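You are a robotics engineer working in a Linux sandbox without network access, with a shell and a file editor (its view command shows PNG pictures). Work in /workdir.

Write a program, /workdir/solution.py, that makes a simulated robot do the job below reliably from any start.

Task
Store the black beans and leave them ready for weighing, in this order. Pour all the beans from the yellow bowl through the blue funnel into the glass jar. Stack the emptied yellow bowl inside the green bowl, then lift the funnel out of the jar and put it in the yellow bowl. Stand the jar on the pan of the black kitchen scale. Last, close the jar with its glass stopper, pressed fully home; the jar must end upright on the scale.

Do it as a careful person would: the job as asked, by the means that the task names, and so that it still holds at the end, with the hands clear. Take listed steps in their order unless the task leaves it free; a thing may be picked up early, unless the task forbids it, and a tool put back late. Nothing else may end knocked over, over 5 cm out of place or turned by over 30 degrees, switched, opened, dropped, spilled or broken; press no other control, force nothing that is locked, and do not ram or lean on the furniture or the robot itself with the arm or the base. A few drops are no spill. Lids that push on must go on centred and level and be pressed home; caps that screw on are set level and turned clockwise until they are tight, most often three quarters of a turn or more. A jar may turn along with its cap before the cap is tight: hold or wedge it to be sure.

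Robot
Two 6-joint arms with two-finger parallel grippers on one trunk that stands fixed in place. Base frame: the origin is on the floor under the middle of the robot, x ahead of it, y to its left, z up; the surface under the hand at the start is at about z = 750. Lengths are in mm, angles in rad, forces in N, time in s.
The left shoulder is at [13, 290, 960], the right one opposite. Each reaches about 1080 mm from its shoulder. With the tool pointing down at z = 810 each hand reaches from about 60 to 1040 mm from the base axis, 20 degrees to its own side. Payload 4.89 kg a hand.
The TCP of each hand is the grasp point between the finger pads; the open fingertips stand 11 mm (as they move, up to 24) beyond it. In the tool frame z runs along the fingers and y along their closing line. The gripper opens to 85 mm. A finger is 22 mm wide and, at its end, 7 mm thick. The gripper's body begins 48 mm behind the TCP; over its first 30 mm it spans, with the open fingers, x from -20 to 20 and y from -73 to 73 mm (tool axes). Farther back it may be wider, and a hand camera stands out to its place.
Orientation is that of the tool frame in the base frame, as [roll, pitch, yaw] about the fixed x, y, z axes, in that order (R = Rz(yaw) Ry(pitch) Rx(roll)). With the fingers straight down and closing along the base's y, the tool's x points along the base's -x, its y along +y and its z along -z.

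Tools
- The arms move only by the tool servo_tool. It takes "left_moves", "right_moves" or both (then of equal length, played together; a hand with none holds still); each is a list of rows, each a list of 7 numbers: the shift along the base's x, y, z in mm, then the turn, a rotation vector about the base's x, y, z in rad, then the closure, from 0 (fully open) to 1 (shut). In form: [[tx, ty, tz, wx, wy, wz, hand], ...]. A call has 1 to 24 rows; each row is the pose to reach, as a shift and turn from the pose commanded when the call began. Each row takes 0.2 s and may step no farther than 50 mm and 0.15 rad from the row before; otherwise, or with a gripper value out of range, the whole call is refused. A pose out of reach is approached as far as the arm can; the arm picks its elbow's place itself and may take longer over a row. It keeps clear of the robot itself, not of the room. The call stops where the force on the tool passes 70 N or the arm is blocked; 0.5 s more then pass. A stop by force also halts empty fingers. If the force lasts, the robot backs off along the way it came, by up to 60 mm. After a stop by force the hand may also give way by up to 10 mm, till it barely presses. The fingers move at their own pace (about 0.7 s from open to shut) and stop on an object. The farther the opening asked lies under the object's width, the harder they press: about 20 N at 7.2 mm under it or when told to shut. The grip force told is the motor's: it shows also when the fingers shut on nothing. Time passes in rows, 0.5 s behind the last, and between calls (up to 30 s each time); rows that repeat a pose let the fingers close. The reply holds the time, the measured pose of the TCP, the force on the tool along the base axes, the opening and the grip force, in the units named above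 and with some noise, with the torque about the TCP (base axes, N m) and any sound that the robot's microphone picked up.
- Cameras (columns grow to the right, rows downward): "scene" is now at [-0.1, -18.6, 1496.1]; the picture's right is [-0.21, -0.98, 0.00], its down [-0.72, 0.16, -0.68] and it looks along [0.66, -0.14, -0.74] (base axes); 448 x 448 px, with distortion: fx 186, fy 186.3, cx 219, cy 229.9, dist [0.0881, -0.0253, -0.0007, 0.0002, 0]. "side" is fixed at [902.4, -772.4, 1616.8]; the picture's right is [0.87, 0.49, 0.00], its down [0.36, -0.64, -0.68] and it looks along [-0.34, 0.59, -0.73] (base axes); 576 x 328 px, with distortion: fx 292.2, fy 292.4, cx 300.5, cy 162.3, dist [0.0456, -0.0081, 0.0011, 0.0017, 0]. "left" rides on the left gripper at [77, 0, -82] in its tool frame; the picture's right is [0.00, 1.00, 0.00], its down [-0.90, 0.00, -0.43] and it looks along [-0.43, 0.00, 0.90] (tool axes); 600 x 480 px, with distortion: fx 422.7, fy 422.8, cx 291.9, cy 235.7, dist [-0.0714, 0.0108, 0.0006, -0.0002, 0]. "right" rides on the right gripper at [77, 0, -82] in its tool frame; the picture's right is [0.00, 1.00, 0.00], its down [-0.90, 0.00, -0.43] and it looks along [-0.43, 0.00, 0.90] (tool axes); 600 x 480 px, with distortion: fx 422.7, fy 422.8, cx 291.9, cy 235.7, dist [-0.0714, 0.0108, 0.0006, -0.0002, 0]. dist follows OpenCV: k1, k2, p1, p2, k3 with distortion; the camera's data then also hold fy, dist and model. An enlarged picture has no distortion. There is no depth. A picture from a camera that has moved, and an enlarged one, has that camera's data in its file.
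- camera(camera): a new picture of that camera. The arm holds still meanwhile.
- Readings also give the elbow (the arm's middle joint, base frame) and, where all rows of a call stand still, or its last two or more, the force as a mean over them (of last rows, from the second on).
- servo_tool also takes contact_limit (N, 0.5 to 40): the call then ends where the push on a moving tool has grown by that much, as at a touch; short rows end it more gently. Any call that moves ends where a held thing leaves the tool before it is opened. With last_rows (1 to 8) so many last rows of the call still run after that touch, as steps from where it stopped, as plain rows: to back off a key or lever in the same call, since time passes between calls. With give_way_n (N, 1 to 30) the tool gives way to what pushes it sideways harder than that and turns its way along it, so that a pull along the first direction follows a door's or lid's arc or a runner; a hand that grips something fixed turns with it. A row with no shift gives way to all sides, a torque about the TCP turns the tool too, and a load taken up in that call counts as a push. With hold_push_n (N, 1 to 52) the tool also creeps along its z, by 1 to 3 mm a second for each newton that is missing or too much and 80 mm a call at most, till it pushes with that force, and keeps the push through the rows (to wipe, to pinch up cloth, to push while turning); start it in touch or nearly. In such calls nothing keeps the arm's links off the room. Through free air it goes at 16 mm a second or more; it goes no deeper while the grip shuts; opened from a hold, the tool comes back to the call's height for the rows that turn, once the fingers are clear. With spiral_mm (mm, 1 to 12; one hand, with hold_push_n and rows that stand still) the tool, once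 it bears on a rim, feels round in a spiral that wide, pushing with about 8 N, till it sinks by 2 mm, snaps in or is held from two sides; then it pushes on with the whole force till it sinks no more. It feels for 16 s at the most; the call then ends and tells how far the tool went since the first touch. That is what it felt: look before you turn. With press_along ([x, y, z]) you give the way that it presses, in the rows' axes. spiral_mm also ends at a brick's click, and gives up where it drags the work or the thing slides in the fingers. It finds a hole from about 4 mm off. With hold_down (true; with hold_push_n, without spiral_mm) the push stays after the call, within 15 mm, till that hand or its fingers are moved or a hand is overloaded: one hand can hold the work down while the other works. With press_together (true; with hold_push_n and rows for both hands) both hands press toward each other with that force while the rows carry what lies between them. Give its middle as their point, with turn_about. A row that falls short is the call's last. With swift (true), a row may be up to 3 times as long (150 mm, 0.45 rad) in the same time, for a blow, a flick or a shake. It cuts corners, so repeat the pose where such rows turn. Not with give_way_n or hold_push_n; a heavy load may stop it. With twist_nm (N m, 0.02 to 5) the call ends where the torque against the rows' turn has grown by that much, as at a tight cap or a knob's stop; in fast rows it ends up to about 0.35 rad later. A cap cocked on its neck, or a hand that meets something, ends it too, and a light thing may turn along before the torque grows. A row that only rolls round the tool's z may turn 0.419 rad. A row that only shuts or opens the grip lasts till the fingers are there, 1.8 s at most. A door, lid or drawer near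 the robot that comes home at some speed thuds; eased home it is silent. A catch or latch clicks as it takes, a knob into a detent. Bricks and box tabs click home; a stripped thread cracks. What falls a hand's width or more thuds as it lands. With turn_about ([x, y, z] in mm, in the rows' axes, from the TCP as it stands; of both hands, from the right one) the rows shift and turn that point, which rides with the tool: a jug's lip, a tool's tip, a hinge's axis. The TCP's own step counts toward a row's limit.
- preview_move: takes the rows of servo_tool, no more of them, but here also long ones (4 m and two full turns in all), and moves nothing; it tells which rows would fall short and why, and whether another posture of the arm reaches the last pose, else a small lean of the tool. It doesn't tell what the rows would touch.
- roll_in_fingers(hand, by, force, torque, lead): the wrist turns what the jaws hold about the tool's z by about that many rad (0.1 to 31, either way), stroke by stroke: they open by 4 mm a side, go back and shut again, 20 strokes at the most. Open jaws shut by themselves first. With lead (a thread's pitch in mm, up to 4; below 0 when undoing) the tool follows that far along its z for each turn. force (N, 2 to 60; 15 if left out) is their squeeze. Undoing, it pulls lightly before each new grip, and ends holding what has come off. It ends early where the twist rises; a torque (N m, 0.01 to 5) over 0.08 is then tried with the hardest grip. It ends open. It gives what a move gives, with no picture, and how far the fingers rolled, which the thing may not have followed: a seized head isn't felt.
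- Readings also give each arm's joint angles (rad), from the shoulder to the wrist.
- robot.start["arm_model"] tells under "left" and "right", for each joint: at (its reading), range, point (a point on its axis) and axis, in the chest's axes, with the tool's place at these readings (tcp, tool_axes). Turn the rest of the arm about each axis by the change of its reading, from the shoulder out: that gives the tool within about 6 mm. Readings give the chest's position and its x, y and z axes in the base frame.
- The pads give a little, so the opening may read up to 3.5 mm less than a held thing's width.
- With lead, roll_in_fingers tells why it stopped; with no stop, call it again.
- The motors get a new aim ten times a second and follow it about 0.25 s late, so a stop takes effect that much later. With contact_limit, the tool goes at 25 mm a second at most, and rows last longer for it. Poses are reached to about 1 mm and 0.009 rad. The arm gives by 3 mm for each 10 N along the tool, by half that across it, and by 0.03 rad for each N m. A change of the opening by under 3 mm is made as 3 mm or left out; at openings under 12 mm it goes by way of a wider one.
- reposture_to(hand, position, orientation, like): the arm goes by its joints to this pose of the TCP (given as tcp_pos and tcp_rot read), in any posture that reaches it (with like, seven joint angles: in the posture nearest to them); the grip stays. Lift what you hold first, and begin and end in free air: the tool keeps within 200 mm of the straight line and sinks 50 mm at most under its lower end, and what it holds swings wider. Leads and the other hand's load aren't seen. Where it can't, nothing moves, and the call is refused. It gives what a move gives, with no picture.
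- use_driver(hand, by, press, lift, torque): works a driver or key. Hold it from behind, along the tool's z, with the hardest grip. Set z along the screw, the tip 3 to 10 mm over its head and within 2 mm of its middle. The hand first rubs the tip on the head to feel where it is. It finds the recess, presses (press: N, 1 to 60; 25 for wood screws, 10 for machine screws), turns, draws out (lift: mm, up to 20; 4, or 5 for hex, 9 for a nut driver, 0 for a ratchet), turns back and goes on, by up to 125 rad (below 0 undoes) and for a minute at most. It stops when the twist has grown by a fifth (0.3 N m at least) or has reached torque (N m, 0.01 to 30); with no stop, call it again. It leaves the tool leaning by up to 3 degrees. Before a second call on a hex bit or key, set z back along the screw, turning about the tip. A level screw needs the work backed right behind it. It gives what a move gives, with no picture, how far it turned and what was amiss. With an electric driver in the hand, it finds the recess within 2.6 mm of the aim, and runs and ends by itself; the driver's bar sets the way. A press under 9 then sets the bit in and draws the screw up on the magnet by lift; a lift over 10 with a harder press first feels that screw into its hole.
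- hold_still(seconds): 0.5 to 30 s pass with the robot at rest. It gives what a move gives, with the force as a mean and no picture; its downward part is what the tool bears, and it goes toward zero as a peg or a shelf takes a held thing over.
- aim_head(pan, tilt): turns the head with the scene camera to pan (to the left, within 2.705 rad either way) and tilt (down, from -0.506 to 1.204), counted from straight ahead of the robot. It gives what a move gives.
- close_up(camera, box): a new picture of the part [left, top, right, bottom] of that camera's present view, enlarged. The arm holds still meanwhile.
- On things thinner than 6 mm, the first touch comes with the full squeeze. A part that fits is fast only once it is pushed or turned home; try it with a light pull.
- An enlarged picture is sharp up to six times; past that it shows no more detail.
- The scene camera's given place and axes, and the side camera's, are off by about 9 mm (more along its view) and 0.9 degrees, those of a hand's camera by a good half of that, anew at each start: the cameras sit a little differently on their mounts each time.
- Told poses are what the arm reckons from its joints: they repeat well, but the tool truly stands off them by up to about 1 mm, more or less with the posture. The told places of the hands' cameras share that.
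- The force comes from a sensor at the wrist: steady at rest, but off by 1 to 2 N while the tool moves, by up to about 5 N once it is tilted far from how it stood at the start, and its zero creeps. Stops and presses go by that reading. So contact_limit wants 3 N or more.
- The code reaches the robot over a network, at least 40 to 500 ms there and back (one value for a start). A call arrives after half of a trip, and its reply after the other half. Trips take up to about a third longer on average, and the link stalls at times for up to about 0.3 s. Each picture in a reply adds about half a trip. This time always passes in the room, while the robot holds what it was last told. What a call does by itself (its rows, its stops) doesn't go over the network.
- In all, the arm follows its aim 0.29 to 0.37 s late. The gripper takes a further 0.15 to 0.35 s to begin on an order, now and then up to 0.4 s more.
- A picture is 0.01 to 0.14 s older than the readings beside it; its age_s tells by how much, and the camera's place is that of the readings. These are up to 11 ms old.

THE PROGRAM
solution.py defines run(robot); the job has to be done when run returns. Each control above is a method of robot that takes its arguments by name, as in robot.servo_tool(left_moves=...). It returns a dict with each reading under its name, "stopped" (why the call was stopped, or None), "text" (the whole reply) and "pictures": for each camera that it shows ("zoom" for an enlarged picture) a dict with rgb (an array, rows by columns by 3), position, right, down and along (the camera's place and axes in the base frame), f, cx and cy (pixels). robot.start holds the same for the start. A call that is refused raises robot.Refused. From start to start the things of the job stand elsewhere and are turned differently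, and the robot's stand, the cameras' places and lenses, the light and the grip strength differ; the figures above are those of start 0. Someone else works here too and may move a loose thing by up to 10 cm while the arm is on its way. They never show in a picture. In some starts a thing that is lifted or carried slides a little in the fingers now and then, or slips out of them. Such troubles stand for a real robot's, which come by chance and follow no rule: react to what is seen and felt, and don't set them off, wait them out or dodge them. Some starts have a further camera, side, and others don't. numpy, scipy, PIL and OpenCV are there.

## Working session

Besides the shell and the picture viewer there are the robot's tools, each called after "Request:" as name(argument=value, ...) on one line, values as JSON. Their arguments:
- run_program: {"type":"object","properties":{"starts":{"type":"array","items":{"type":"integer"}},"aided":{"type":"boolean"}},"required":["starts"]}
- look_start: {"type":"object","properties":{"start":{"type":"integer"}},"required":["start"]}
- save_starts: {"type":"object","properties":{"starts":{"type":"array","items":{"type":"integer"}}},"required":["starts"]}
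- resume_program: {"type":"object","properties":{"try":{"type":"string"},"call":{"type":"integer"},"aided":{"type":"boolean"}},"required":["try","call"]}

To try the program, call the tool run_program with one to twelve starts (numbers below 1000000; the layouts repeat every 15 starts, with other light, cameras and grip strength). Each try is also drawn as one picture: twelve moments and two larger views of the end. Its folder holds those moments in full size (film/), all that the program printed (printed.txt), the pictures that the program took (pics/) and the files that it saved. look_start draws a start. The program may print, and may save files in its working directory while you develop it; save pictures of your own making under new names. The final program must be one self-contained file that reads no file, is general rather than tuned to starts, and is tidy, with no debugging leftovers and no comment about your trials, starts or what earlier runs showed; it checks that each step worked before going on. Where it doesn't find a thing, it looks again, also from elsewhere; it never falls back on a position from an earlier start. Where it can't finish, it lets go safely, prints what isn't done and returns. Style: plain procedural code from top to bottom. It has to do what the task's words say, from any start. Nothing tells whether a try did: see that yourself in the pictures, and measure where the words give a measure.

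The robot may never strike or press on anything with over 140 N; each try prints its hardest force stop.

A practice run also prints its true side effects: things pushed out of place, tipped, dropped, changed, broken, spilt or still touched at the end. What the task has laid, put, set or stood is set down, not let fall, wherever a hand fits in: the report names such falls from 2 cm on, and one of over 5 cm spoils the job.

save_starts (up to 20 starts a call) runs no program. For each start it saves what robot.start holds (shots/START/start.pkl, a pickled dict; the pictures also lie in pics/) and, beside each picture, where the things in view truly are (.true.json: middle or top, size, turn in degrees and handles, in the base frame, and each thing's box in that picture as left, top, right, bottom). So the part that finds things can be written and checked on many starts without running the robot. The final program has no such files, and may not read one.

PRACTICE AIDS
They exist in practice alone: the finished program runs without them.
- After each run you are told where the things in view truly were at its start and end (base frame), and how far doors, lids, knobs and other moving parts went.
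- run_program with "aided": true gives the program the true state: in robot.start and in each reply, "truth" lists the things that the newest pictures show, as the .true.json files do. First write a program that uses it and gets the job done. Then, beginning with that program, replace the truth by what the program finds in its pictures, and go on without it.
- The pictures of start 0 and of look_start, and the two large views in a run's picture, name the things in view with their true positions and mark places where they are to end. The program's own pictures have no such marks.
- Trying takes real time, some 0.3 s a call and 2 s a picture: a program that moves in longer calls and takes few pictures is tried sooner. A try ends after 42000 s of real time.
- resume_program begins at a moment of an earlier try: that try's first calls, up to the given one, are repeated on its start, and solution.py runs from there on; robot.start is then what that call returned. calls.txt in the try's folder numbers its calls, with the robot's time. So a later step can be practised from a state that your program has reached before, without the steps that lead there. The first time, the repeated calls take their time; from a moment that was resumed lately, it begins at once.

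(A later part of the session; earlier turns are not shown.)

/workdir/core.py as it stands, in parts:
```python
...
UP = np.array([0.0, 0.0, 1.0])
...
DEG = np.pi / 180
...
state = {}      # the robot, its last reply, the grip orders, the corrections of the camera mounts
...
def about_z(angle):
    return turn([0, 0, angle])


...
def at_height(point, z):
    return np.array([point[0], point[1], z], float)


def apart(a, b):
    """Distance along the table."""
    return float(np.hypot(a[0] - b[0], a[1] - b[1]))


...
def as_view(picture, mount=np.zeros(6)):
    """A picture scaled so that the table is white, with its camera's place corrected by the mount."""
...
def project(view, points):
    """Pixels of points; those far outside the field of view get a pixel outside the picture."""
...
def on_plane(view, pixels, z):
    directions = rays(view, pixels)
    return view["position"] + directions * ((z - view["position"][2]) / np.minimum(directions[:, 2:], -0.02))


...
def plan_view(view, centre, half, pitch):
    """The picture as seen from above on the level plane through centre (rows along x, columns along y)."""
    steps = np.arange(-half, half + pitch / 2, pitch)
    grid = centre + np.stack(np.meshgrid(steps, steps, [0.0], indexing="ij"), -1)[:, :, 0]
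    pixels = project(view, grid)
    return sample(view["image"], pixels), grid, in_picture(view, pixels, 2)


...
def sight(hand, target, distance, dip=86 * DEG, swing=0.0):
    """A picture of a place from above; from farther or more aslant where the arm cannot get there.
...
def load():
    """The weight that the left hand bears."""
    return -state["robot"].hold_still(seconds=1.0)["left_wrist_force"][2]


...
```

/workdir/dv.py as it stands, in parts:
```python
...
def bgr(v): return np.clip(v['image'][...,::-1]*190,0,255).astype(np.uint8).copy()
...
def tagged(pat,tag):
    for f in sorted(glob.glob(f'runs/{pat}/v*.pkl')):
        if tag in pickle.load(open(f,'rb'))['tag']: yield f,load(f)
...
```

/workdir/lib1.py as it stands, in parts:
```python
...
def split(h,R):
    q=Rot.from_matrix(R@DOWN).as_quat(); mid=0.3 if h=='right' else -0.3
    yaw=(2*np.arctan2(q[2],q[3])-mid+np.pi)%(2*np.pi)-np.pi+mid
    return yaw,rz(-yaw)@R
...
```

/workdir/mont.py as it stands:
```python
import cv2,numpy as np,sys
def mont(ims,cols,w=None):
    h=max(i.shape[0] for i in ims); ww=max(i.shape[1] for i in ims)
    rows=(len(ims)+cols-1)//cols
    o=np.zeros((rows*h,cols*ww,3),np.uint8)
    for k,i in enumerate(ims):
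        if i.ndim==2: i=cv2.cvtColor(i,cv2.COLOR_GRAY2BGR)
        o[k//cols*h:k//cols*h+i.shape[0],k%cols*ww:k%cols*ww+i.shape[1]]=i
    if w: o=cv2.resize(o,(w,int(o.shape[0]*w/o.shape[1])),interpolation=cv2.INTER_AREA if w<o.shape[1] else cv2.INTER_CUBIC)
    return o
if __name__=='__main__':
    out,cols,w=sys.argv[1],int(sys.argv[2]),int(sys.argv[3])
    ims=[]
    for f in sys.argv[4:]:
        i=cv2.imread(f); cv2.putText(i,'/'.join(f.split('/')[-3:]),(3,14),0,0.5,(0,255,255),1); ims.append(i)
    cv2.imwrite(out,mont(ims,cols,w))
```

Request:
run_program(starts=[100,101,102,103,104,105,106,107,108,109,110,111])

```text
start 100: the program ran to its end; ended at 372 s after 224 calls; force stops 0; side effects: none; picture: runs/029_start100/film.png
truly, at the start (base frame, mm): bowl middle [598.0, -38.0, 779.0], turned 90.0 degrees; glass jar middle [723.0, -49.0, 806.0], turned 85.0 degrees; green bowl top [705.0, -395.0, 755.0], turned 87.0 degrees; funnel middle [723.0, -53.0, 856.0], turned 90.0 degrees; yellow bowl top [598.0, -38.0, 755.0], turned 90.0 degrees; kitchen scale pan top [420.0, -71.0, 768.0], turned -180.0 degrees; bowl middle [705.0, -395.0, 779.0], turned 87.0 degrees; kitchen scale middle [420.0, -53.0, 759.0], turned -180.0 degrees
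truly, at the end (base frame, mm): bowl middle [703.0, -395.0, 790.0], turned 65.0 degrees; glass jar middle [419.0, -70.0, 824.0], turned 85.0 degrees; green bowl top [705.0, -395.0, 755.0], turned 87.0 degrees; funnel middle [703.0, -400.0, 802.0], turned 86.0 degrees; yellow bowl top [701.0, -395.0, 766.0], turned 65.0 degrees; kitchen scale pan top [420.0, -71.0, 768.0], turned -180.0 degrees; glass stopper middle [419.0, -70.0, 888.0], turned 90.0 degrees
truly, parts that move: kitchen scale tare button slides from 0 (shut) to 2 (open) mm: -0 at the start, -0 to -0 on the way, -0 at the end

start 101: the program ran to its end; ended at 358 s after 230 calls; force stops 0; side effects: none; picture: runs/029_start101/film.png
truly, at the start (base frame, mm): bowl middle [648.0, 22.0, 779.0], turned 90.0 degrees; glass jar middle [773.0, 11.0, 806.0], turned 85.0 degrees; green bowl top [555.0, -298.0, 755.0], turned 24.0 degrees; funnel middle [773.0, 7.0, 856.0], turned 90.0 degrees; yellow bowl top [648.0, 22.0, 755.0], turned 90.0 degrees; kitchen scale pan top [470.0, -11.0, 768.0], turned -180.0 degrees; bowl middle [555.0, -298.0, 779.0], turned 24.0 degrees; glass stopper middle [748.0, 263.0, 772.0], turned 90.0 degrees
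truly, at the end (base frame, mm): bowl middle [553.0, -298.0, 792.0], turned 77.0 degrees; glass jar middle [471.0, -13.0, 824.0], turned 85.0 degrees; green bowl top [556.0, -298.0, 755.0], turned 24.0 degrees; funnel middle [555.0, -303.0, 804.0], turned 85.0 degrees; yellow bowl top [552.0, -297.0, 768.0], turned 77.0 degrees; kitchen scale pan top [470.0, -11.0, 768.0], turned -180.0 degrees; bowl middle [556.0, -298.0, 779.0], turned 24.0 degrees
truly, parts that move: kitchen scale tare button slides from 0 (shut) to 2 (open) mm: -0 at the start, -0 to -0 on the way, -0 at the end

start 102: the program ran to its end; ended at 349 s after 226 calls; force stops 0; side effects: none; picture: runs/029_start102/film.png
truly, at the start (base frame, mm): bowl middle [581.0, -169.0, 779.0], turned 90.0 degrees; glass jar middle [691.0, -26.0, 806.0], turned 85.0 degrees; green bowl top [795.0, -314.0, 755.0], turned 109.0 degrees; funnel middle [691.0, -30.0, 856.0], turned 90.0 degrees; yellow bowl top [581.0, -169.0, 755.0], turned 90.0 degrees; kitchen scale pan top [388.0, -48.0, 768.0], turned -180.0 degrees; glass stopper middle [698.0, 263.0, 772.0], turned 90.0 degrees
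truly, at the end (base frame, mm): bowl middle [793.0, -312.0, 789.0], turned 85.0 degrees; glass jar middle [389.0, -48.0, 824.0], turned 86.0 degrees; green bowl top [795.0, -313.0, 755.0], turned 108.0 degrees; funnel middle [794.0, -316.0, 801.0], turned 88.0 degrees; yellow bowl top [792.0, -312.0, 765.0], turned 85.0 degrees; kitchen scale pan top [388.0, -48.0, 768.0], turned -180.0 degrees
truly, parts that move: kitchen scale tare button slides from 0 (shut) to 2 (open) mm: -0 at the start, -0 to -0 on the way, -0 at the end

start 103: the program ran to its end; ended at 456 s after 257 calls; force stops 0; side effects: none; picture: runs/029_start103/film.png
truly, at the start (base frame, mm): bowl middle [670.0, 70.0, 779.0], turned 92.0 degrees; glass jar middle [773.0, -183.0, 806.0], turned 85.0 degrees; green bowl top [600.0, -452.0, 755.0], turned -87.0 degrees; funnel middle [773.0, -187.0, 856.0], turned 90.0 degrees; yellow bowl top [670.0, 70.0, 755.0], turned 92.0 degrees; kitchen scale pan top [470.0, -205.0, 768.0], turned -180.0 degrees; kitchen scale middle [470.0, -187.0, 759.0], turned -180.0 degrees
truly, at the end (base frame, mm): bowl middle [599.0, -452.0, 788.0], turned 49.0 degrees; glass jar middle [469.0, -204.0, 824.0], turned 86.0 degrees; green bowl top [599.0, -452.0, 755.0], turned -86.0 degrees; funnel middle [596.0, -456.0, 800.0], turned 88.0 degrees; yellow bowl top [599.0, -452.0, 764.0], turned 49.0 degrees; kitchen scale pan top [470.0, -205.0, 768.0], turned -180.0 degrees; glass stopper middle [469.0, -204.0, 888.0], turned 90.0 degrees; bowl middle [599.0, -452.0, 779.0], turned -86.0 degrees
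truly, parts that move: kitchen scale tare button slides from 0 (shut) to 2 (open) mm: -0 at the start, -0 to -0 on the way, -0 at the end

start 104: the program ran to its end; ended at 399 s after 227 calls; force stops 0; side effects: none; picture: runs/029_start104/film.png
truly, at the start (base frame, mm): bowl middle [654.0, -188.0, 779.0], turned 5.0 degrees; glass jar middle [673.0, -19.0, 806.0], turned 85.0 degrees; green bowl top [578.0, -450.0, 755.0], turned -152.0 degrees; funnel middle [673.0, -23.0, 856.0], turned 90.0 degrees; yellow bowl top [654.0, -188.0, 755.0], turned 5.0 degrees; kitchen scale pan top [370.0, -41.0, 768.0], turned -180.0 degrees
truly, at the end (base frame, mm): bowl middle [577.0, -450.0, 792.0], turned -3.0 degrees; glass jar middle [368.0, -38.0, 824.0], turned 86.0 degrees; green bowl top [579.0, -450.0, 755.0], turned -151.0 degrees; funnel middle [577.0, -454.0, 804.0], turned 87.0 degrees; yellow bowl top [576.0, -450.0, 768.0], turned -3.0 degrees; kitchen scale pan top [370.0, -41.0, 768.0], turned -180.0 degrees; bowl middle [579.0, -450.0, 779.0], turned -151.0 degrees
truly, parts that move: kitchen scale tare button slides from 0 (shut) to 2 (open) mm: -0 at the start, -0 to -0 on the way, -0 at the end

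start 105: the program ran to its end; ended at 415 s after 212 calls; force stops 0; side effects: none; picture: runs/029_start105/film.png
truly, at the start (base frame, mm): bowl middle [671.0, -11.0, 779.0], turned 91.0 degrees; glass jar middle [723.0, -169.0, 806.0], turned 85.0 degrees; green bowl top [787.0, -492.0, 755.0], turned 124.0 degrees; funnel middle [723.0, -173.0, 856.0], turned 90.0 degrees; yellow bowl top [671.0, -11.0, 755.0], turned 91.0 degrees; kitchen scale pan top [420.0, -191.0, 768.0], turned -180.0 degrees
truly, at the end (base frame, mm): bowl middle [785.0, -491.0, 793.0], turned 69.0 degrees; glass jar middle [420.0, -192.0, 824.0], turned 85.0 degrees; green bowl top [787.0, -492.0, 755.0], turned 125.0 degrees; funnel middle [786.0, -497.0, 805.0], turned 84.0 degrees; yellow bowl top [783.0, -490.0, 769.0], turned 69.0 degrees; kitchen scale pan top [420.0, -191.0, 768.0], turned -180.0 degrees; glass stopper middle [420.0, -192.0, 888.0], turned 90.0 degrees
truly, parts that move: kitchen scale tare button slides from 0 (shut) to 2 (open) mm: -0 at the start, -0 to -0 on the way, -0 at the end

start 106: the program ran to its end; ended at 362 s after 233 calls; force stops 0; side effects: none; picture: runs/029_start106/film.png
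truly, at the start (base frame, mm): bowl middle [605.0, 35.0, 779.0], turned 90.0 degrees; glass jar middle [730.0, 24.0, 806.0], turned 85.0 degrees; green bowl top [637.0, -165.0, 755.0], turned 71.0 degrees; funnel middle [730.0, 20.0, 856.0], turned 90.0 degrees; yellow bowl top [605.0, 35.0, 755.0], turned 90.0 degrees; kitchen scale pan top [427.0, 2.0, 768.0], turned -180.0 degrees; bowl middle [637.0, -165.0, 779.0], turned 71.0 degrees
truly, at the end (base frame, mm): bowl middle [633.0, -165.0, 791.0], turned 94.0 degrees; glass jar middle [427.0, 2.0, 824.0], turned 86.0 degrees; green bowl top [637.0, -165.0, 755.0], turned 72.0 degrees; funnel middle [637.0, -169.0, 803.0], turned 88.0 degrees; yellow bowl top [631.0, -165.0, 767.0], turned 94.0 degrees; kitchen scale pan top [427.0, 2.0, 768.0], turned -180.0 degrees
truly, parts that move: kitchen scale tare button slides from 0 (shut) to 2 (open) mm: -0 at the start, -0 to -0 on the way, -0 at the end

start 107: the program ran to its end; ended at 376 s after 221 calls; force stops 0; side effects: none; picture: runs/029_start107/film.png
truly, at the start (base frame, mm): bowl middle [632.0, 78.0, 779.0], turned 145.0 degrees; glass jar middle [673.0, -151.0, 806.0], turned 85.0 degrees; green bowl top [563.0, -353.0, 755.0], turned 135.0 degrees; funnel middle [673.0, -155.0, 856.0], turned 90.0 degrees; yellow bowl top [632.0, 78.0, 755.0], turned 145.0 degrees; kitchen scale pan top [370.0, -173.0, 768.0], turned -180.0 degrees; bowl middle [563.0, -353.0, 779.0], turned 135.0 degrees
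truly, at the end (base frame, mm): bowl middle [560.0, -352.0, 792.0], turned 152.0 degrees; glass jar middle [370.0, -172.0, 824.0], turned 85.0 degrees; green bowl top [563.0, -353.0, 755.0], turned 135.0 degrees; funnel middle [563.0, -358.0, 804.0], turned 88.0 degrees; yellow bowl top [558.0, -352.0, 768.0], turned 152.0 degrees; kitchen scale pan top [370.0, -173.0, 768.0], turned -180.0 degrees; glass stopper middle [370.0, -172.0, 888.0], turned 90.0 degrees; bowl middle [563.0, -353.0, 779.0], turned 135.0 degrees
truly, parts that move: kitchen scale tare button slides from 0 (shut) to 2 (open) mm: -0 at the start, -0 to -0 on the way, -0 at the end

start 108: the program ran to its end; ended at 410 s after 249 calls; force stops 0; side effects: none; picture: runs/029_start108/film.png
truly, at the start (base frame, mm): bowl middle [598.0, -86.0, 779.0], turned 90.0 degrees; glass jar middle [723.0, -97.0, 806.0], turned 85.0 degrees; green bowl top [595.0, -360.0, 755.0], turned -10.0 degrees; funnel middle [723.0, -101.0, 856.0], turned 90.0 degrees; yellow bowl top [598.0, -86.0, 755.0], turned 90.0 degrees; kitchen scale pan top [420.0, -119.0, 768.0], turned 180.0 degrees; glass stopper middle [698.0, 263.0, 772.0], turned 90.0 degrees
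truly, at the end (base frame, mm): bowl middle [593.0, -359.0, 792.0], turned 63.0 degrees; glass jar middle [419.0, -119.0, 824.0], turned 86.0 degrees; green bowl top [595.0, -360.0, 755.0], turned -9.0 degrees; funnel middle [593.0, -366.0, 804.0], turned 91.0 degrees; yellow bowl top [592.0, -358.0, 768.0], turned 63.0 degrees; kitchen scale pan top [420.0, -119.0, 768.0], turned -180.0 degrees; glass stopper middle [419.0, -119.0, 888.0], turned 90.0 degrees; bowl middle [595.0, -360.0, 779.0], turned -9.0 degrees
truly, parts that move: kitchen scale tare button slides from 0 (shut) to 2 (open) mm: -0 at the start, -0 to -0 on the way, -0 at the end

start 109: the program ran to its end; ended at 376 s after 227 calls; force stops 0; side effects: none; picture: runs/029_start109/film.png
truly, at the start (base frame, mm): bowl middle [608.0, -15.0, 779.0], turned 90.0 degrees; glass jar middle [733.0, -26.0, 806.0], turned 85.0 degrees; green bowl top [760.0, -188.0, 755.0], turned 2.0 degrees; funnel middle [733.0, -30.0, 856.0], turned 90.0 degrees; yellow bowl top [608.0, -15.0, 755.0], turned 90.0 degrees; kitchen scale pan top [430.0, -48.0, 768.0], turned -180.0 degrees
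truly, at the end (base frame, mm): bowl middle [757.0, -188.0, 793.0], turned 82.0 degrees; glass jar middle [431.0, -46.0, 824.0], turned 86.0 degrees; green bowl top [760.0, -188.0, 755.0], turned 2.0 degrees; funnel middle [759.0, -192.0, 805.0], turned 86.0 degrees; yellow bowl top [756.0, -188.0, 769.0], turned 82.0 degrees; kitchen scale pan top [430.0, -48.0, 768.0], turned -180.0 degrees
truly, parts that move: kitchen scale tare button slides from 0 (shut) to 2 (open) mm: -0 at the start, -0 to -0 on the way, -0 at the end

start 110: the program ran to its end; ended at 426 s after 268 calls; force stops 0; side effects: none; picture: runs/029_start110/film.png
truly, at the start (base frame, mm): bowl middle [648.0, -153.0, 779.0], turned 90.0 degrees; glass jar middle [773.0, -164.0, 806.0], turned 85.0 degrees; green bowl top [609.0, -497.0, 755.0], turned -103.0 degrees; funnel middle [773.0, -168.0, 856.0], turned 90.0 degrees; yellow bowl top [648.0, -153.0, 755.0], turned 90.0 degrees; kitchen scale pan top [470.0, -186.0, 768.0], turned -180.0 degrees; kitchen scale middle [470.0, -168.0, 759.0], turned -180.0 degrees
truly, at the end (base frame, mm): bowl middle [606.0, -495.0, 793.0], turned 25.0 degrees; glass jar middle [470.0, -187.0, 824.0], turned 86.0 degrees; green bowl top [609.0, -497.0, 755.0], turned -103.0 degrees; funnel middle [608.0, -502.0, 804.0], turned 89.0 degrees; yellow bowl top [605.0, -494.0, 769.0], turned 25.0 degrees; kitchen scale pan top [470.0, -186.0, 768.0], turned -180.0 degrees; glass stopper middle [470.0, -187.0, 888.0], turned 90.0 degrees; bowl middle [609.0, -497.0, 779.0], turned -103.0 degrees
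truly, parts that move: kitchen scale tare button slides from 0 (shut) to 2 (open) mm: -0 at the start, -0 to -0 on the way, -0 at the end

start 111: the program ran to its end; ended at 390 s after 211 calls; force stops 0; side effects: none; picture: runs/029_start111/film.png
truly, at the start (base frame, mm): bowl middle [695.0, 0.0, 779.0], turned 2.0 degrees; glass jar middle [723.0, -207.0, 806.0], turned 85.0 degrees; green bowl top [897.0, -431.0, 755.0], turned 31.0 degrees; funnel middle [723.0, -211.0, 856.0], turned 90.0 degrees; yellow bowl top [695.0, 0.0, 755.0], turned 2.0 degrees; kitchen scale pan top [420.0, -229.0, 768.0], turned -180.0 degrees; kitchen scale tare button middle [365.0, -125.0, 769.0], slid to -0.0 (shut 0.0, open 2.0)
truly, at the end (base frame, mm): bowl middle [897.0, -431.0, 788.0], turned -12.0 degrees; glass jar middle [421.0, -230.0, 824.0], turned 86.0 degrees; green bowl top [897.0, -432.0, 755.0], turned 33.0 degrees; funnel middle [894.0, -436.0, 801.0], turned 89.0 degrees; yellow bowl top [896.0, -431.0, 764.0], turned -12.0 degrees; kitchen scale pan top [420.0, -229.0, 768.0], turned -180.0 degrees; glass stopper middle [421.0, -230.0, 888.0], turned 90.0 degrees; kitchen scale middle [420.0, -211.0, 759.0], turned -180.0 degrees
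truly, parts that move: kitchen scale tare button slides from 0 (shut) to 2 (open) mm: -0 at the start, -0 to -0 on the way, -0 at the end
```

```bash
cd /workdir && ls runs/029_start101 runs/029_start101/film; tail -4 runs/029_start101/calls.txt; ls runs/029_start101/pics | tail -4; cat runs/029_*/printed.txt | head; python3 - <<'EOF'
import cv2,glob
print([ (f.split('/')[-1],cv2.imread(f).shape) for f in sorted(glob.glob('runs/029_start101/film/*.png'))][-4:])
EOF
```

```text
runs/029_start101:
calls.txt
film
film.png
pics
printed.txt
solution.py

runs/029_start101/film:
00_0s.png
01_25s.png
02_52s.png
03_73s.png
04_94s.png
05_120s.png
06_142s.png
07_179s.png
08_211s.png
09_250s.png
10_313s.png
11_358s.png
227 351.6 s servo_tool
228 353.4 s servo_tool
229 354.6 s servo_tool
230 357.9 s servo_tool
245_left.json
245_left.png
254_left.json
254_left.png
[('08_211s.png', (400, 640, 3)), ('09_250s.png', (400, 640, 3)), ('10_313s.png', (400, 640, 3)), ('11_358s.png', (400, 640, 3))]
```

```bash
cd /workdir && cp solution.py final_v1.py && md5sum final_v1.py && cat > inspect_end.py <<'EOF'


def run(robot):
    r=robot.camera(camera='scene'); scene=as_view(r['pictures']['scene'])
    T={t['name']:t for t in r['truth']}
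    jar=np.array(T['glass jar']['centre'],float)
    def zoom(points,name):
        px=np.clip(project(scene,points),0,447); r=robot.close_up(camera='scene',box=[int(v) for v in (*px.min(0),*px.max(0))])
        cv2.imwrite(name,r['pictures']['zoom']['rgb'][...,::-1]); return r
    r=zoom([jar+[x,y,z] for x in(-60,60) for y in(-90,90) for z in(-56,100)],'end_jar.png')
    print([(t['name'],t.get('centre'),t.get('tilt')) for t in r['truth'] if 'glass' in t['name']])
    zoom([[x,y,750] for x in(500,950) for y in(jar[1]-260,jar[1]+260)],'end_table.png')
EOF
cat core.py inspect_end.py > solution.py; for s in 101 102 104 106 109; do tail -1 runs/029_start$s/calls.txt; done
```

```text
d992009ee482902e151338f22eb26ec8  final_v1.py
230 357.9 s servo_tool
226 349.2 s servo_tool
227 398.7 s servo_tool
233 361.9 s servo_tool
227 376.1 s servo_tool
```

Request:
resume_program(try="029_start101", call=230, aided=true)

```text
start 101: the program ran to its end; ended at 358 s after 3 calls; force stops 0; side effects: none; picture: runs/030_start101/film.png
truly, at the start (base frame, mm): bowl middle [648.0, 22.0, 779.0], turned 90.0 degrees; glass jar middle [773.0, 11.0, 806.0], turned 85.0 degrees; green bowl top [555.0, -298.0, 755.0], turned 24.0 degrees; funnel middle [773.0, 7.0, 856.0], turned 90.0 degrees; yellow bowl top [648.0, 22.0, 755.0], turned 90.0 degrees; kitchen scale pan top [470.0, -11.0, 768.0], turned -180.0 degrees; bowl middle [555.0, -298.0, 779.0], turned 24.0 degrees; glass stopper middle [748.0, 263.0, 772.0], turned 90.0 degrees
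truly, at the end (base frame, mm): bowl middle [553.0, -298.0, 792.0], turned 77.0 degrees; glass jar middle [471.0, -13.0, 824.0], turned 85.0 degrees; green bowl top [556.0, -298.0, 755.0], turned 24.0 degrees; funnel middle [555.0, -303.0, 804.0], turned 85.0 degrees; yellow bowl top [552.0, -297.0, 768.0], turned 77.0 degrees; kitchen scale pan top [470.0, -11.0, 768.0], turned -180.0 degrees; bowl middle [556.0, -298.0, 779.0], turned 24.0 degrees
truly, parts that move: kitchen scale tare button slides from 0 (shut) to 2 (open) mm: -0 at the start, -0 to -0 on the way, -0 at the end
[('glass jar', [471.0, -13.0, 824.0], 0)]
```

View /workdir/runs/030_start101/end_jar.png

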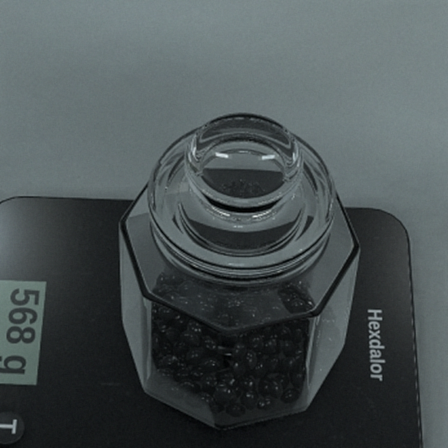

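```bash
cd /workdir && python3 - <<'EOF'
import pickle
st=pickle.load(open('shots/0/start.pkl','rb')); keep={k:st[k] for k in ('arm_model','chest position','chest axes')}
open('inspect_end.py','w').write(f'''

class _R:
    def __init__(s,r): s.r=r; s.start=dict(r.start); s.start.update({keep!r})
    def __getattr__(s,n): return getattr(s.r,n)
def run(robot):
    r=robot.camera(camera='scene')
    state.update(robot=_R(robot),reply=robot.start,closure=dict(left=0.,right=0.),heard=[],taken={{}},mount=dict(left=np.zeros(6),right=np.zeros(6)))
    jar=np.array({{t['name']:t for t in r['truth']}}['glass jar']['centre'],float)
    ims=[]
    for target,d,dip in ((jar+50*UP,300,40),(jar+[300,0,-70],480,75)):
        sight('left',target,d,dip*DEG,0.7); r=robot.camera(camera='left'); ims.append(r['pictures']['left']['rgb'][...,::-1])
        print([(t['name'],t.get('centre'),t.get('tilt')) for t in r['truth'] if 'stopper' in t['name']])
    cv2.imwrite('end.png',np.hstack(ims))
''')
EOF
cat core.py inspect_end.py > solution.py
```

```text
(no output)
```

Request:
resume_program(try="029_start101", call=230, aided=true)

```text
start 101: the program ran to its end; ended at 364 s after 7 calls; force stops 0; side effects: none; picture: runs/031_start101/film.png
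truly, at the start (base frame, mm): bowl middle [648.0, 22.0, 779.0], turned 90.0 degrees; glass jar middle [773.0, 11.0, 806.0], turned 85.0 degrees; green bowl top [555.0, -298.0, 755.0], turned 24.0 degrees; funnel middle [773.0, 7.0, 856.0], turned 90.0 degrees; yellow bowl top [648.0, 22.0, 755.0], turned 90.0 degrees; kitchen scale pan top [470.0, -11.0, 768.0], turned -180.0 degrees; bowl middle [555.0, -298.0, 779.0], turned 24.0 degrees; glass stopper middle [748.0, 263.0, 772.0], turned 90.0 degrees
truly, at the end (base frame, mm): bowl middle [553.0, -298.0, 792.0], turned 77.0 degrees; glass jar middle [471.0, -13.0, 824.0], turned 85.0 degrees; green bowl top [556.0, -298.0, 755.0], turned 24.0 degrees; funnel middle [555.0, -303.0, 804.0], turned 85.0 degrees; yellow bowl top [552.0, -297.0, 768.0], turned 77.0 degrees; glass stopper middle [471.0, -13.0, 888.0], turned 90.0 degrees; bowl middle [556.0, -298.0, 779.0], turned 24.0 degrees; kitchen scale middle [470.0, 7.0, 759.0], turned -180.0 degrees
truly, parts that move: kitchen scale tare button slides from 0 (shut) to 2 (open) mm: -0 at the start, -0 to -0 on the way, -0 at the end
[('glass stopper', [471.0, -13.0, 888.0], 0)]
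[('glass stopper', [471.0, -13.0, 888.0], 0)]
```

Request:
resume_program(try="029_start102", call=226, aided=true)

```text
start 102: the program ran to its end; ended at 356 s after 7 calls; force stops 0; side effects: none; picture: runs/032_start102/film.png
truly, at the start (base frame, mm): bowl middle [581.0, -169.0, 779.0], turned 90.0 degrees; glass jar middle [691.0, -26.0, 806.0], turned 85.0 degrees; green bowl top [795.0, -314.0, 755.0], turned 109.0 degrees; funnel middle [691.0, -30.0, 856.0], turned 90.0 degrees; yellow bowl top [581.0, -169.0, 755.0], turned 90.0 degrees; kitchen scale pan top [388.0, -48.0, 768.0], turned -180.0 degrees; glass stopper middle [698.0, 263.0, 772.0], turned 90.0 degrees
truly, at the end (base frame, mm): bowl middle [793.0, -312.0, 789.0], turned 85.0 degrees; glass jar middle [389.0, -48.0, 824.0], turned 86.0 degrees; green bowl top [795.0, -313.0, 755.0], turned 108.0 degrees; funnel middle [794.0, -316.0, 801.0], turned 88.0 degrees; yellow bowl top [792.0, -312.0, 765.0], turned 85.0 degrees; kitchen scale pan top [388.0, -48.0, 768.0], turned -180.0 degrees; glass stopper middle [389.0, -48.0, 888.0], turned 90.0 degrees; bowl middle [795.0, -313.0, 779.0], turned 108.0 degrees
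truly, parts that move: kitchen scale tare button slides from 0 (shut) to 2 (open) mm: -0 at the start, -0 to -0 on the way, -0 at the end
[('glass stopper', [389.0, -48.0, 888.0], 0)]
[('glass stopper', [389.0, -48.0, 888.0], 0)]
```

Request:
resume_program(try="029_start104", call=227, aided=true)

```text
start 104: the program ran to its end; ended at 408 s after 7 calls; force stops 0; side effects: none; picture: runs/033_start104/film.png
truly, at the start (base frame, mm): bowl middle [654.0, -188.0, 779.0], turned 5.0 degrees; glass jar middle [673.0, -19.0, 806.0], turned 85.0 degrees; green bowl top [578.0, -450.0, 755.0], turned -152.0 degrees; funnel middle [673.0, -23.0, 856.0], turned 90.0 degrees; yellow bowl top [654.0, -188.0, 755.0], turned 5.0 degrees; kitchen scale pan top [370.0, -41.0, 768.0], turned -180.0 degrees
truly, at the end (base frame, mm): bowl middle [577.0, -450.0, 792.0], turned -3.0 degrees; glass jar middle [368.0, -38.0, 824.0], turned 86.0 degrees; green bowl top [579.0, -450.0, 755.0], turned -151.0 degrees; funnel middle [577.0, -454.0, 804.0], turned 87.0 degrees; yellow bowl top [576.0, -450.0, 768.0], turned -3.0 degrees; kitchen scale pan top [370.0, -41.0, 768.0], turned -180.0 degrees; glass stopper middle [368.0, -38.0, 888.0], turned 92.0 degrees; bowl middle [579.0, -450.0, 779.0], turned -151.0 degrees
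truly, parts that move: kitchen scale tare button slides from 0 (shut) to 2 (open) mm: -0 at the start, -0 to -0 on the way, -0 at the end
[('glass stopper', [368.0, -38.0, 888.0], 0)]
[('glass stopper', [368.0, -38.0, 888.0], 0)]
```

Request:
resume_program(try="029_start106", call=233, aided=true)

```text
start 106: the program ran to its end; ended at 370 s after 7 calls; force stops 0; side effects: none; picture: runs/034_start106/film.png
truly, at the start (base frame, mm): bowl middle [605.0, 35.0, 779.0], turned 90.0 degrees; glass jar middle [730.0, 24.0, 806.0], turned 85.0 degrees; green bowl top [637.0, -165.0, 755.0], turned 71.0 degrees; funnel middle [730.0, 20.0, 856.0], turned 90.0 degrees; yellow bowl top [605.0, 35.0, 755.0], turned 90.0 degrees; kitchen scale pan top [427.0, 2.0, 768.0], turned -180.0 degrees; bowl middle [637.0, -165.0, 779.0], turned 71.0 degrees
truly, at the end (base frame, mm): bowl middle [633.0, -165.0, 791.0], turned 94.0 degrees; glass jar middle [427.0, 2.0, 824.0], turned 86.0 degrees; green bowl top [637.0, -165.0, 755.0], turned 72.0 degrees; funnel middle [637.0, -169.0, 803.0], turned 88.0 degrees; yellow bowl top [631.0, -165.0, 767.0], turned 94.0 degrees; kitchen scale pan top [427.0, 2.0, 768.0], turned -180.0 degrees; bowl middle [637.0, -165.0, 779.0], turned 72.0 degrees; glass stopper middle [427.0, 2.0, 888.0], turned 90.0 degrees
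truly, parts that move: kitchen scale tare button slides from 0 (shut) to 2 (open) mm: -0 at the start, -0 to -0 on the way, -0 at the end
[('glass stopper', [427.0, 2.0, 888.0], 0)]
[('glass stopper', [427.0, 2.0, 888.0], 0)]
```

Request:
resume_program(try="029_start109", call=227, aided=true)

```text
start 109: the program ran to its end; ended at 386 s after 7 calls; force stops 0; side effects: none; picture: runs/035_start109/film.png
truly, at the start (base frame, mm): bowl middle [608.0, -15.0, 779.0], turned 90.0 degrees; glass jar middle [733.0, -26.0, 806.0], turned 85.0 degrees; green bowl top [760.0, -188.0, 755.0], turned 2.0 degrees; funnel middle [733.0, -30.0, 856.0], turned 90.0 degrees; yellow bowl top [608.0, -15.0, 755.0], turned 90.0 degrees; kitchen scale pan top [430.0, -48.0, 768.0], turned -180.0 degrees
truly, at the end (base frame, mm): bowl middle [757.0, -188.0, 793.0], turned 82.0 degrees; glass jar middle [431.0, -46.0, 824.0], turned 86.0 degrees; green bowl top [760.0, -188.0, 755.0], turned 2.0 degrees; funnel middle [759.0, -192.0, 805.0], turned 86.0 degrees; yellow bowl top [756.0, -188.0, 769.0], turned 82.0 degrees; kitchen scale pan top [430.0, -48.0, 768.0], turned -180.0 degrees; glass stopper middle [431.0, -46.0, 888.0], turned 90.0 degrees; bowl middle [760.0, -188.0, 779.0], turned 2.0 degrees; kitchen scale middle [430.0, -30.0, 759.0], turned -180.0 degrees
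truly, parts that move: kitchen scale tare button slides from 0 (shut) to 2 (open) mm: -0 at the start, -0 to -0 on the way, -0 at the end
[('glass stopper', [431.0, -46.0, 888.0], 0)]
[('glass stopper', [431.0, -46.0, 888.0], 0)]
```

```bash
cd /workdir && cp final_v1.py solution.py && md5sum solution.py
```

```text
d992009ee482902e151338f22eb26ec8  solution.py
```

```bash
cd /workdir && cat runs/029_start101/pics/254_left.json | head -c 600; echo; cat > t24.py <<'EOF'
from core import *
import glob,json,sys,pickle
def views(dn):
    for f in sorted(glob.glob(dn+'/pics/*_right.png')+glob.glob(dn+'/pics/*_left.png')):
        p=json.load(open(f[:-3]+'json')); p['rgb']=cv2.imread(f)[...,::-1].copy()
        for k in ('position','right','down','along'): p[k]=np.array(p[k],float)
        yield f,as_view(p)
ims=[]
for dn in sorted(glob.glob(f'runs/{int(sys.argv[1]):03d}_*')):
    s=int(dn.split('start')[1]); T=json.load(open(sorted(glob.glob(f'shots/{s%15}/**/*scene*.true.json',recursive=True))[0]))
    T=T if isinstance(T,list) else T.get('things',T)
    jar=np.array([t for t in T if t['name']=='glass jar'][0]['centre'],float); jar[2]=752
    V=list(views(dn)); V=V[-17:]      # after the pour
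    best=None; acc=np.zeros((301,301,3),np.float32); n=np.zeros((301,301))
    stack=[]
    for f,v in V:
        p,g,seen=plan_view(v,jar,210,1.4)
        d=np.linalg.norm(g-v['position'],axis=2); seen&=(d<620)
        p=p.copy(); p[~seen]=-1; stack.append(p)
    stack=np.array(stack)
    # sharpest honest merge: nearest view that shows table-coloured surroundings
    out=np.zeros((301,301,3),np.float32); 
    for p in stack:
        g=p.mean(2); ok=(cv2.medianBlur(np.clip(g*150,0,255).astype(np.uint8),21)>95)&(cv2.erode((g>=0).astype(np.uint8),np.ones((5,5)))>0)&(np.ptp(cv2.blur(p,(15,15)),axis=2)<0.08)
        ok=cv2.erode(ok.astype(np.uint8),np.ones((11,11)))>0
        new=ok&(out.sum(2)==0); out[new]=p[new]
    im=np.clip(out[...,::-1]*200,0,255).astype(np.uint8).copy(); im[out.sum(2)==0]=(200,150,120); cv2.putText(im,str(s),(3,15),0,0.5,(0,0,255),1); ims.append(im)
cv2.imwrite('v/a.png',np.vstack([np.hstack(ims[i:i+4]) for i in range(0,len(ims),4)]))
EOF
python3 t24.py 29
```

```text
{"position": [469.5, -42.9, 1106.5], "right": [-1.0, -0.0054, 0.0024], "down": [-0.0038, 0.9018, 0.4322], "along": [-0.0045, 0.4321, -0.9018], "f": 422.7, "cx": 291.9, "cy": 235.7, "fy": 422.8, "dist": [-0.0714, 0.0108, 0.0006, -0.0002, 0], "model": "radial", "age_s": 0.037}
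```

View /workdir/v/a.png

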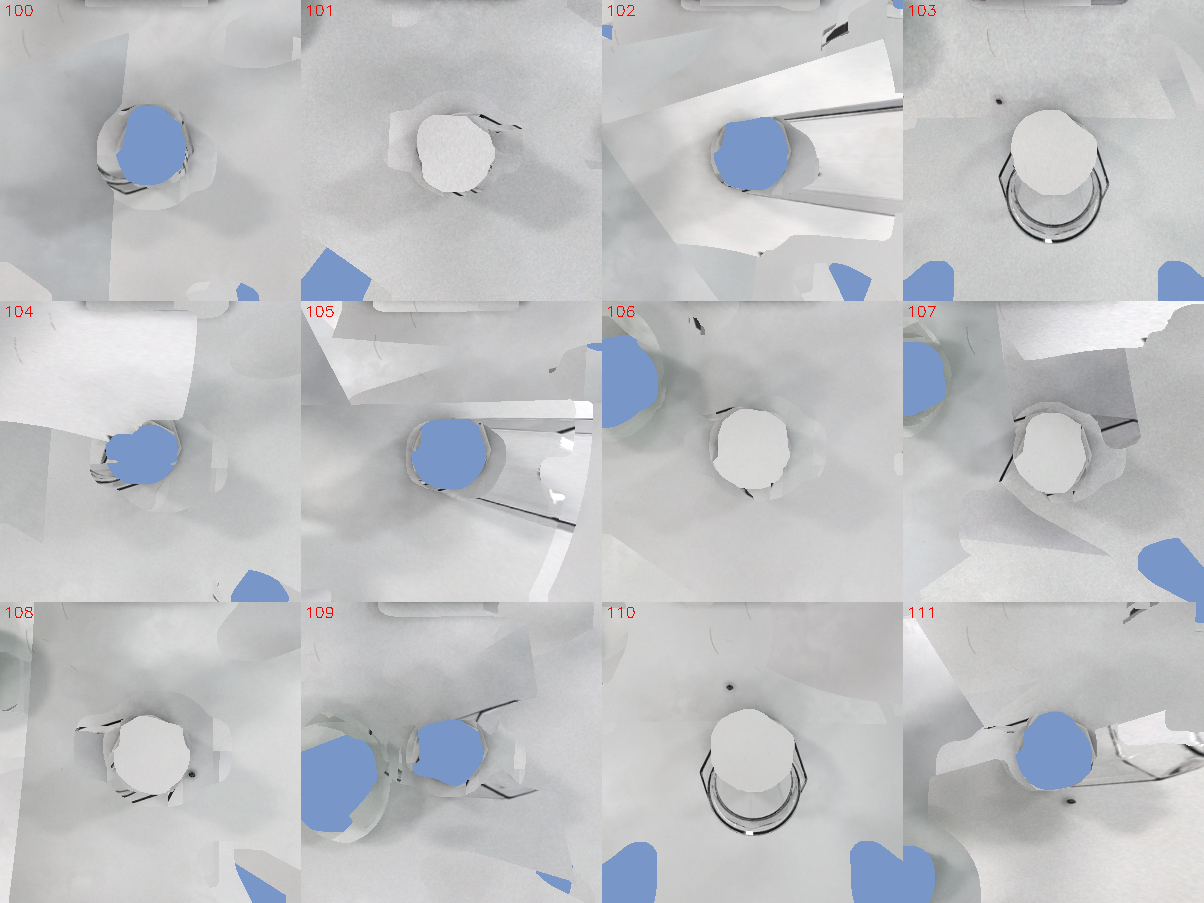

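View /workdir/runs/035_start109/end.png

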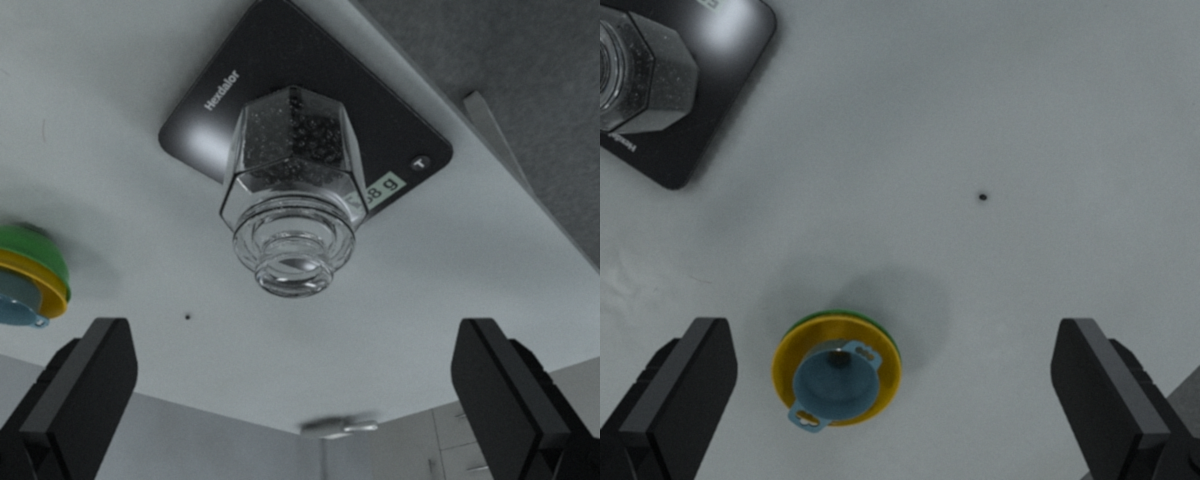

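```bash
cd /workdir && cat > t25.py <<'EOF'
from dv import *
import sys
from multiprocessing import Pool
def blobs(v,jar):
    g=v['image'].mean(2); bg=cv2.medianBlur(np.clip(g*150,0,255).astype(np.uint8),25)/150.
    col=np.ptp(cv2.blur(v['image'],(21,21)),axis=2)
    m=((g<0.45*bg)&(bg>0.55)).astype(np.uint8)
    n,lab,st,c=cv2.connectedComponentsWithStats((g<0.68*bg).astype(np.uint8)); out=[]
    for i in range(1,n):
        x,y,w,h,a=st[i]; p=on_plane(v,c[i][None],752)[0]; s=np.linalg.norm(p-v['position'])/v['lens'][0,0]
        if 12<a*s*s<90 and max(w,h)*s<14 and m[lab==i].any() and 50<apart(p,jar)<300 and col[int(c[i][1]),int(c[i][0])]<0.06 and a>0.55*w*h: out.append(p-jar)
    return out
def one(dn):
    seen=[]; first=True; res=[]; n=0
    for f in sorted(glob.glob(dn+'/v*.pkl')):
        tag=pickle.load(open(f,'rb'))['tag']
        if 'tilt_bowl' in tag and first: first=False
        if first or 'close_jar' in tag: continue
        d=load(f)
        if 'tilt_bowl' in tag: jar=at_height(d['places']['blue'],752)
        if d['hand']=='right' and ('tilt_bowl' in tag or 'pour_beans' in tag or 'rim_seen' in tag or 'grip_glass' in tag and 'locate' not in tag): continue
        b=[t for t in d['truth'] if t['name']=='bowl']; tilt=max([t['tilt'] or 0 for t in b],default=0)
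        for p in blobs(d['view'],jar):
            hit=[s for s in seen if apart(p,s[0])<9]
            if hit: hit[0][2]+=1
            else: seen.append([p,tilt if 'tilt_bowl' in tag else tag[:12],1])
    a=np.arctan2(jar[1]+290,jar[0])+104*DEG
    return dn[6:],[((about_z(-a)@p)[:2].round().tolist(),t,k) for p,t,k in seen if k>=2]
if __name__=='__main__':
    D=[d for r in sys.argv[1:] for d in sorted(glob.glob(f'runs/{r}_*'))]
    R=Pool(4).map(one,D)
    for dn,r in R:
        if r: print(dn,r)
    print(len(D),sum(len(r) for _,r in R))
EOF
nproc; timeout 570 python3 t25.py 015 017 021 022 023 024 025
```

```text
2
15_start12 [([-14.0, 61.0], 'bowl_hold<lo', 4)]
15_start16 [([51.0, 11.0], 'sight<nested', 2)]
15_start21 [([-3.0, 51.0], 97, 3), ([62.0, -32.0], 'bowl_hold<lo', 2)]
15_start22 [([-20.0, 68.0], 'bowl_hold<lo', 7)]
17_start28 [([42.0, 80.0], 88, 15)]
17_start29 [([-49.0, -14.0], 87, 2), ([21.0, 122.0], 87, 11), ([28.0, 114.0], 'bowl_hold<lo', 2)]
17_start33 [([37.0, 128.0], 89, 14)]
17_start36 [([50.0, -96.0], 83, 13)]
21_start1 [([-36.0, 135.0], 89, 16)]
21_start3 [([15.0, 111.0], 88, 17), ([5.0, 89.0], 'sight<locate', 3)]
21_start4 [([29.0, -82.0], 83, 8), ([59.0, -8.0], 'bowl_hold<lo', 2)]
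21_start5 [([7.0, -71.0], 88, 11)]
22_start11 [([77.0, -18.0], 87, 9)]
22_start13 [([11.0, -53.0], 'sight<hints:', 2)]
22_start7 [([40.0, -62.0], 'bowl_hold<lo', 2), ([-37.0, -49.0], 'sight<hints:', 2), ([11.0, -59.0], 'sight<hints:', 2)]
22_start8 [([-53.0, -8.0], 'lower_into_g', 3), ([15.0, -60.0], 'bowl_hold<lo', 2), ([10.0, 89.0], 'sight<hints:', 8)]
23_start0 [([44.0, -56.0], 'bowl_hold<lo', 2)]
23_start12 [([40.0, -63.0], 'bowl_hold<lo', 2)]
23_start13 [([-35.0, -39.0], 'sight<locate', 2), ([-51.0, -26.0], 'sight<locate', 2)]
24_start0 [([24.0, -68.0], 87, 22), ([55.0, -45.0], 'bowl_hold<lo', 2), ([75.0, -33.0], 'bowl_hold<lo', 2)]
24_start14 [([125.0, 152.0], 'sight<locate', 2), ([114.0, 82.0], 'sight<locate', 2)]
24_start2 [([55.0, -23.0], 'sight<nested', 2)]
24_start6 [([27.0, -51.0], 'bowl_hold<lo', 3)]
24_start9 [([56.0, -5.0], 'bowl_hold<lo', 2)]
25_start0 [([46.0, -56.0], 'bowl_hold<lo', 2), ([59.0, -36.0], 'bowl_hold<lo', 2)]
25_start10 [([-34.0, 91.0], 69, 2), ([-95.0, -1.0], 74, 2)]
25_start6 [([51.0, -34.0], 'bowl_hold<lo', 2)]
25_start7 [([61.0, -31.0], 'bowl_hold<lo', 2)]
57 43
```

```bash
cd /workdir && cat > t26.py <<'EOF'
from dv import *
rows=[]
for dn in sys.argv[1:]:
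    ims=[]
    for f,d in tagged(dn,'tilt_bowl'):
        if d['hand']!='left': continue
        t=max([t['tilt'] or 0 for t in d['truth'] if t['name']=='bowl'],default=0)
        if not 68<t<95 or len(ims)>=6: continue
        v=d['view']; c=project(v,d['places']['blue']+25*UP).astype(int); im=bgr(v)[max(c[1]-115,0):,max(c[0]-105,0):][:230,:210].copy()
        im=cv2.resize(im,(210,230)); cv2.putText(im,f"{dn[1:3]}/{dn[9:]} {t}",(3,14),0,0.5,(0,0,255),1); ims.append(im)
    while len(ims)<6: ims.append(ims[0]*0)
    rows.append(np.hstack(ims))
cv2.imwrite('v/a.png',np.vstack(rows))
EOF
python3 t26.py 017_start33 021_start1 017_start36 024_start0
```

```text
(no output)
```

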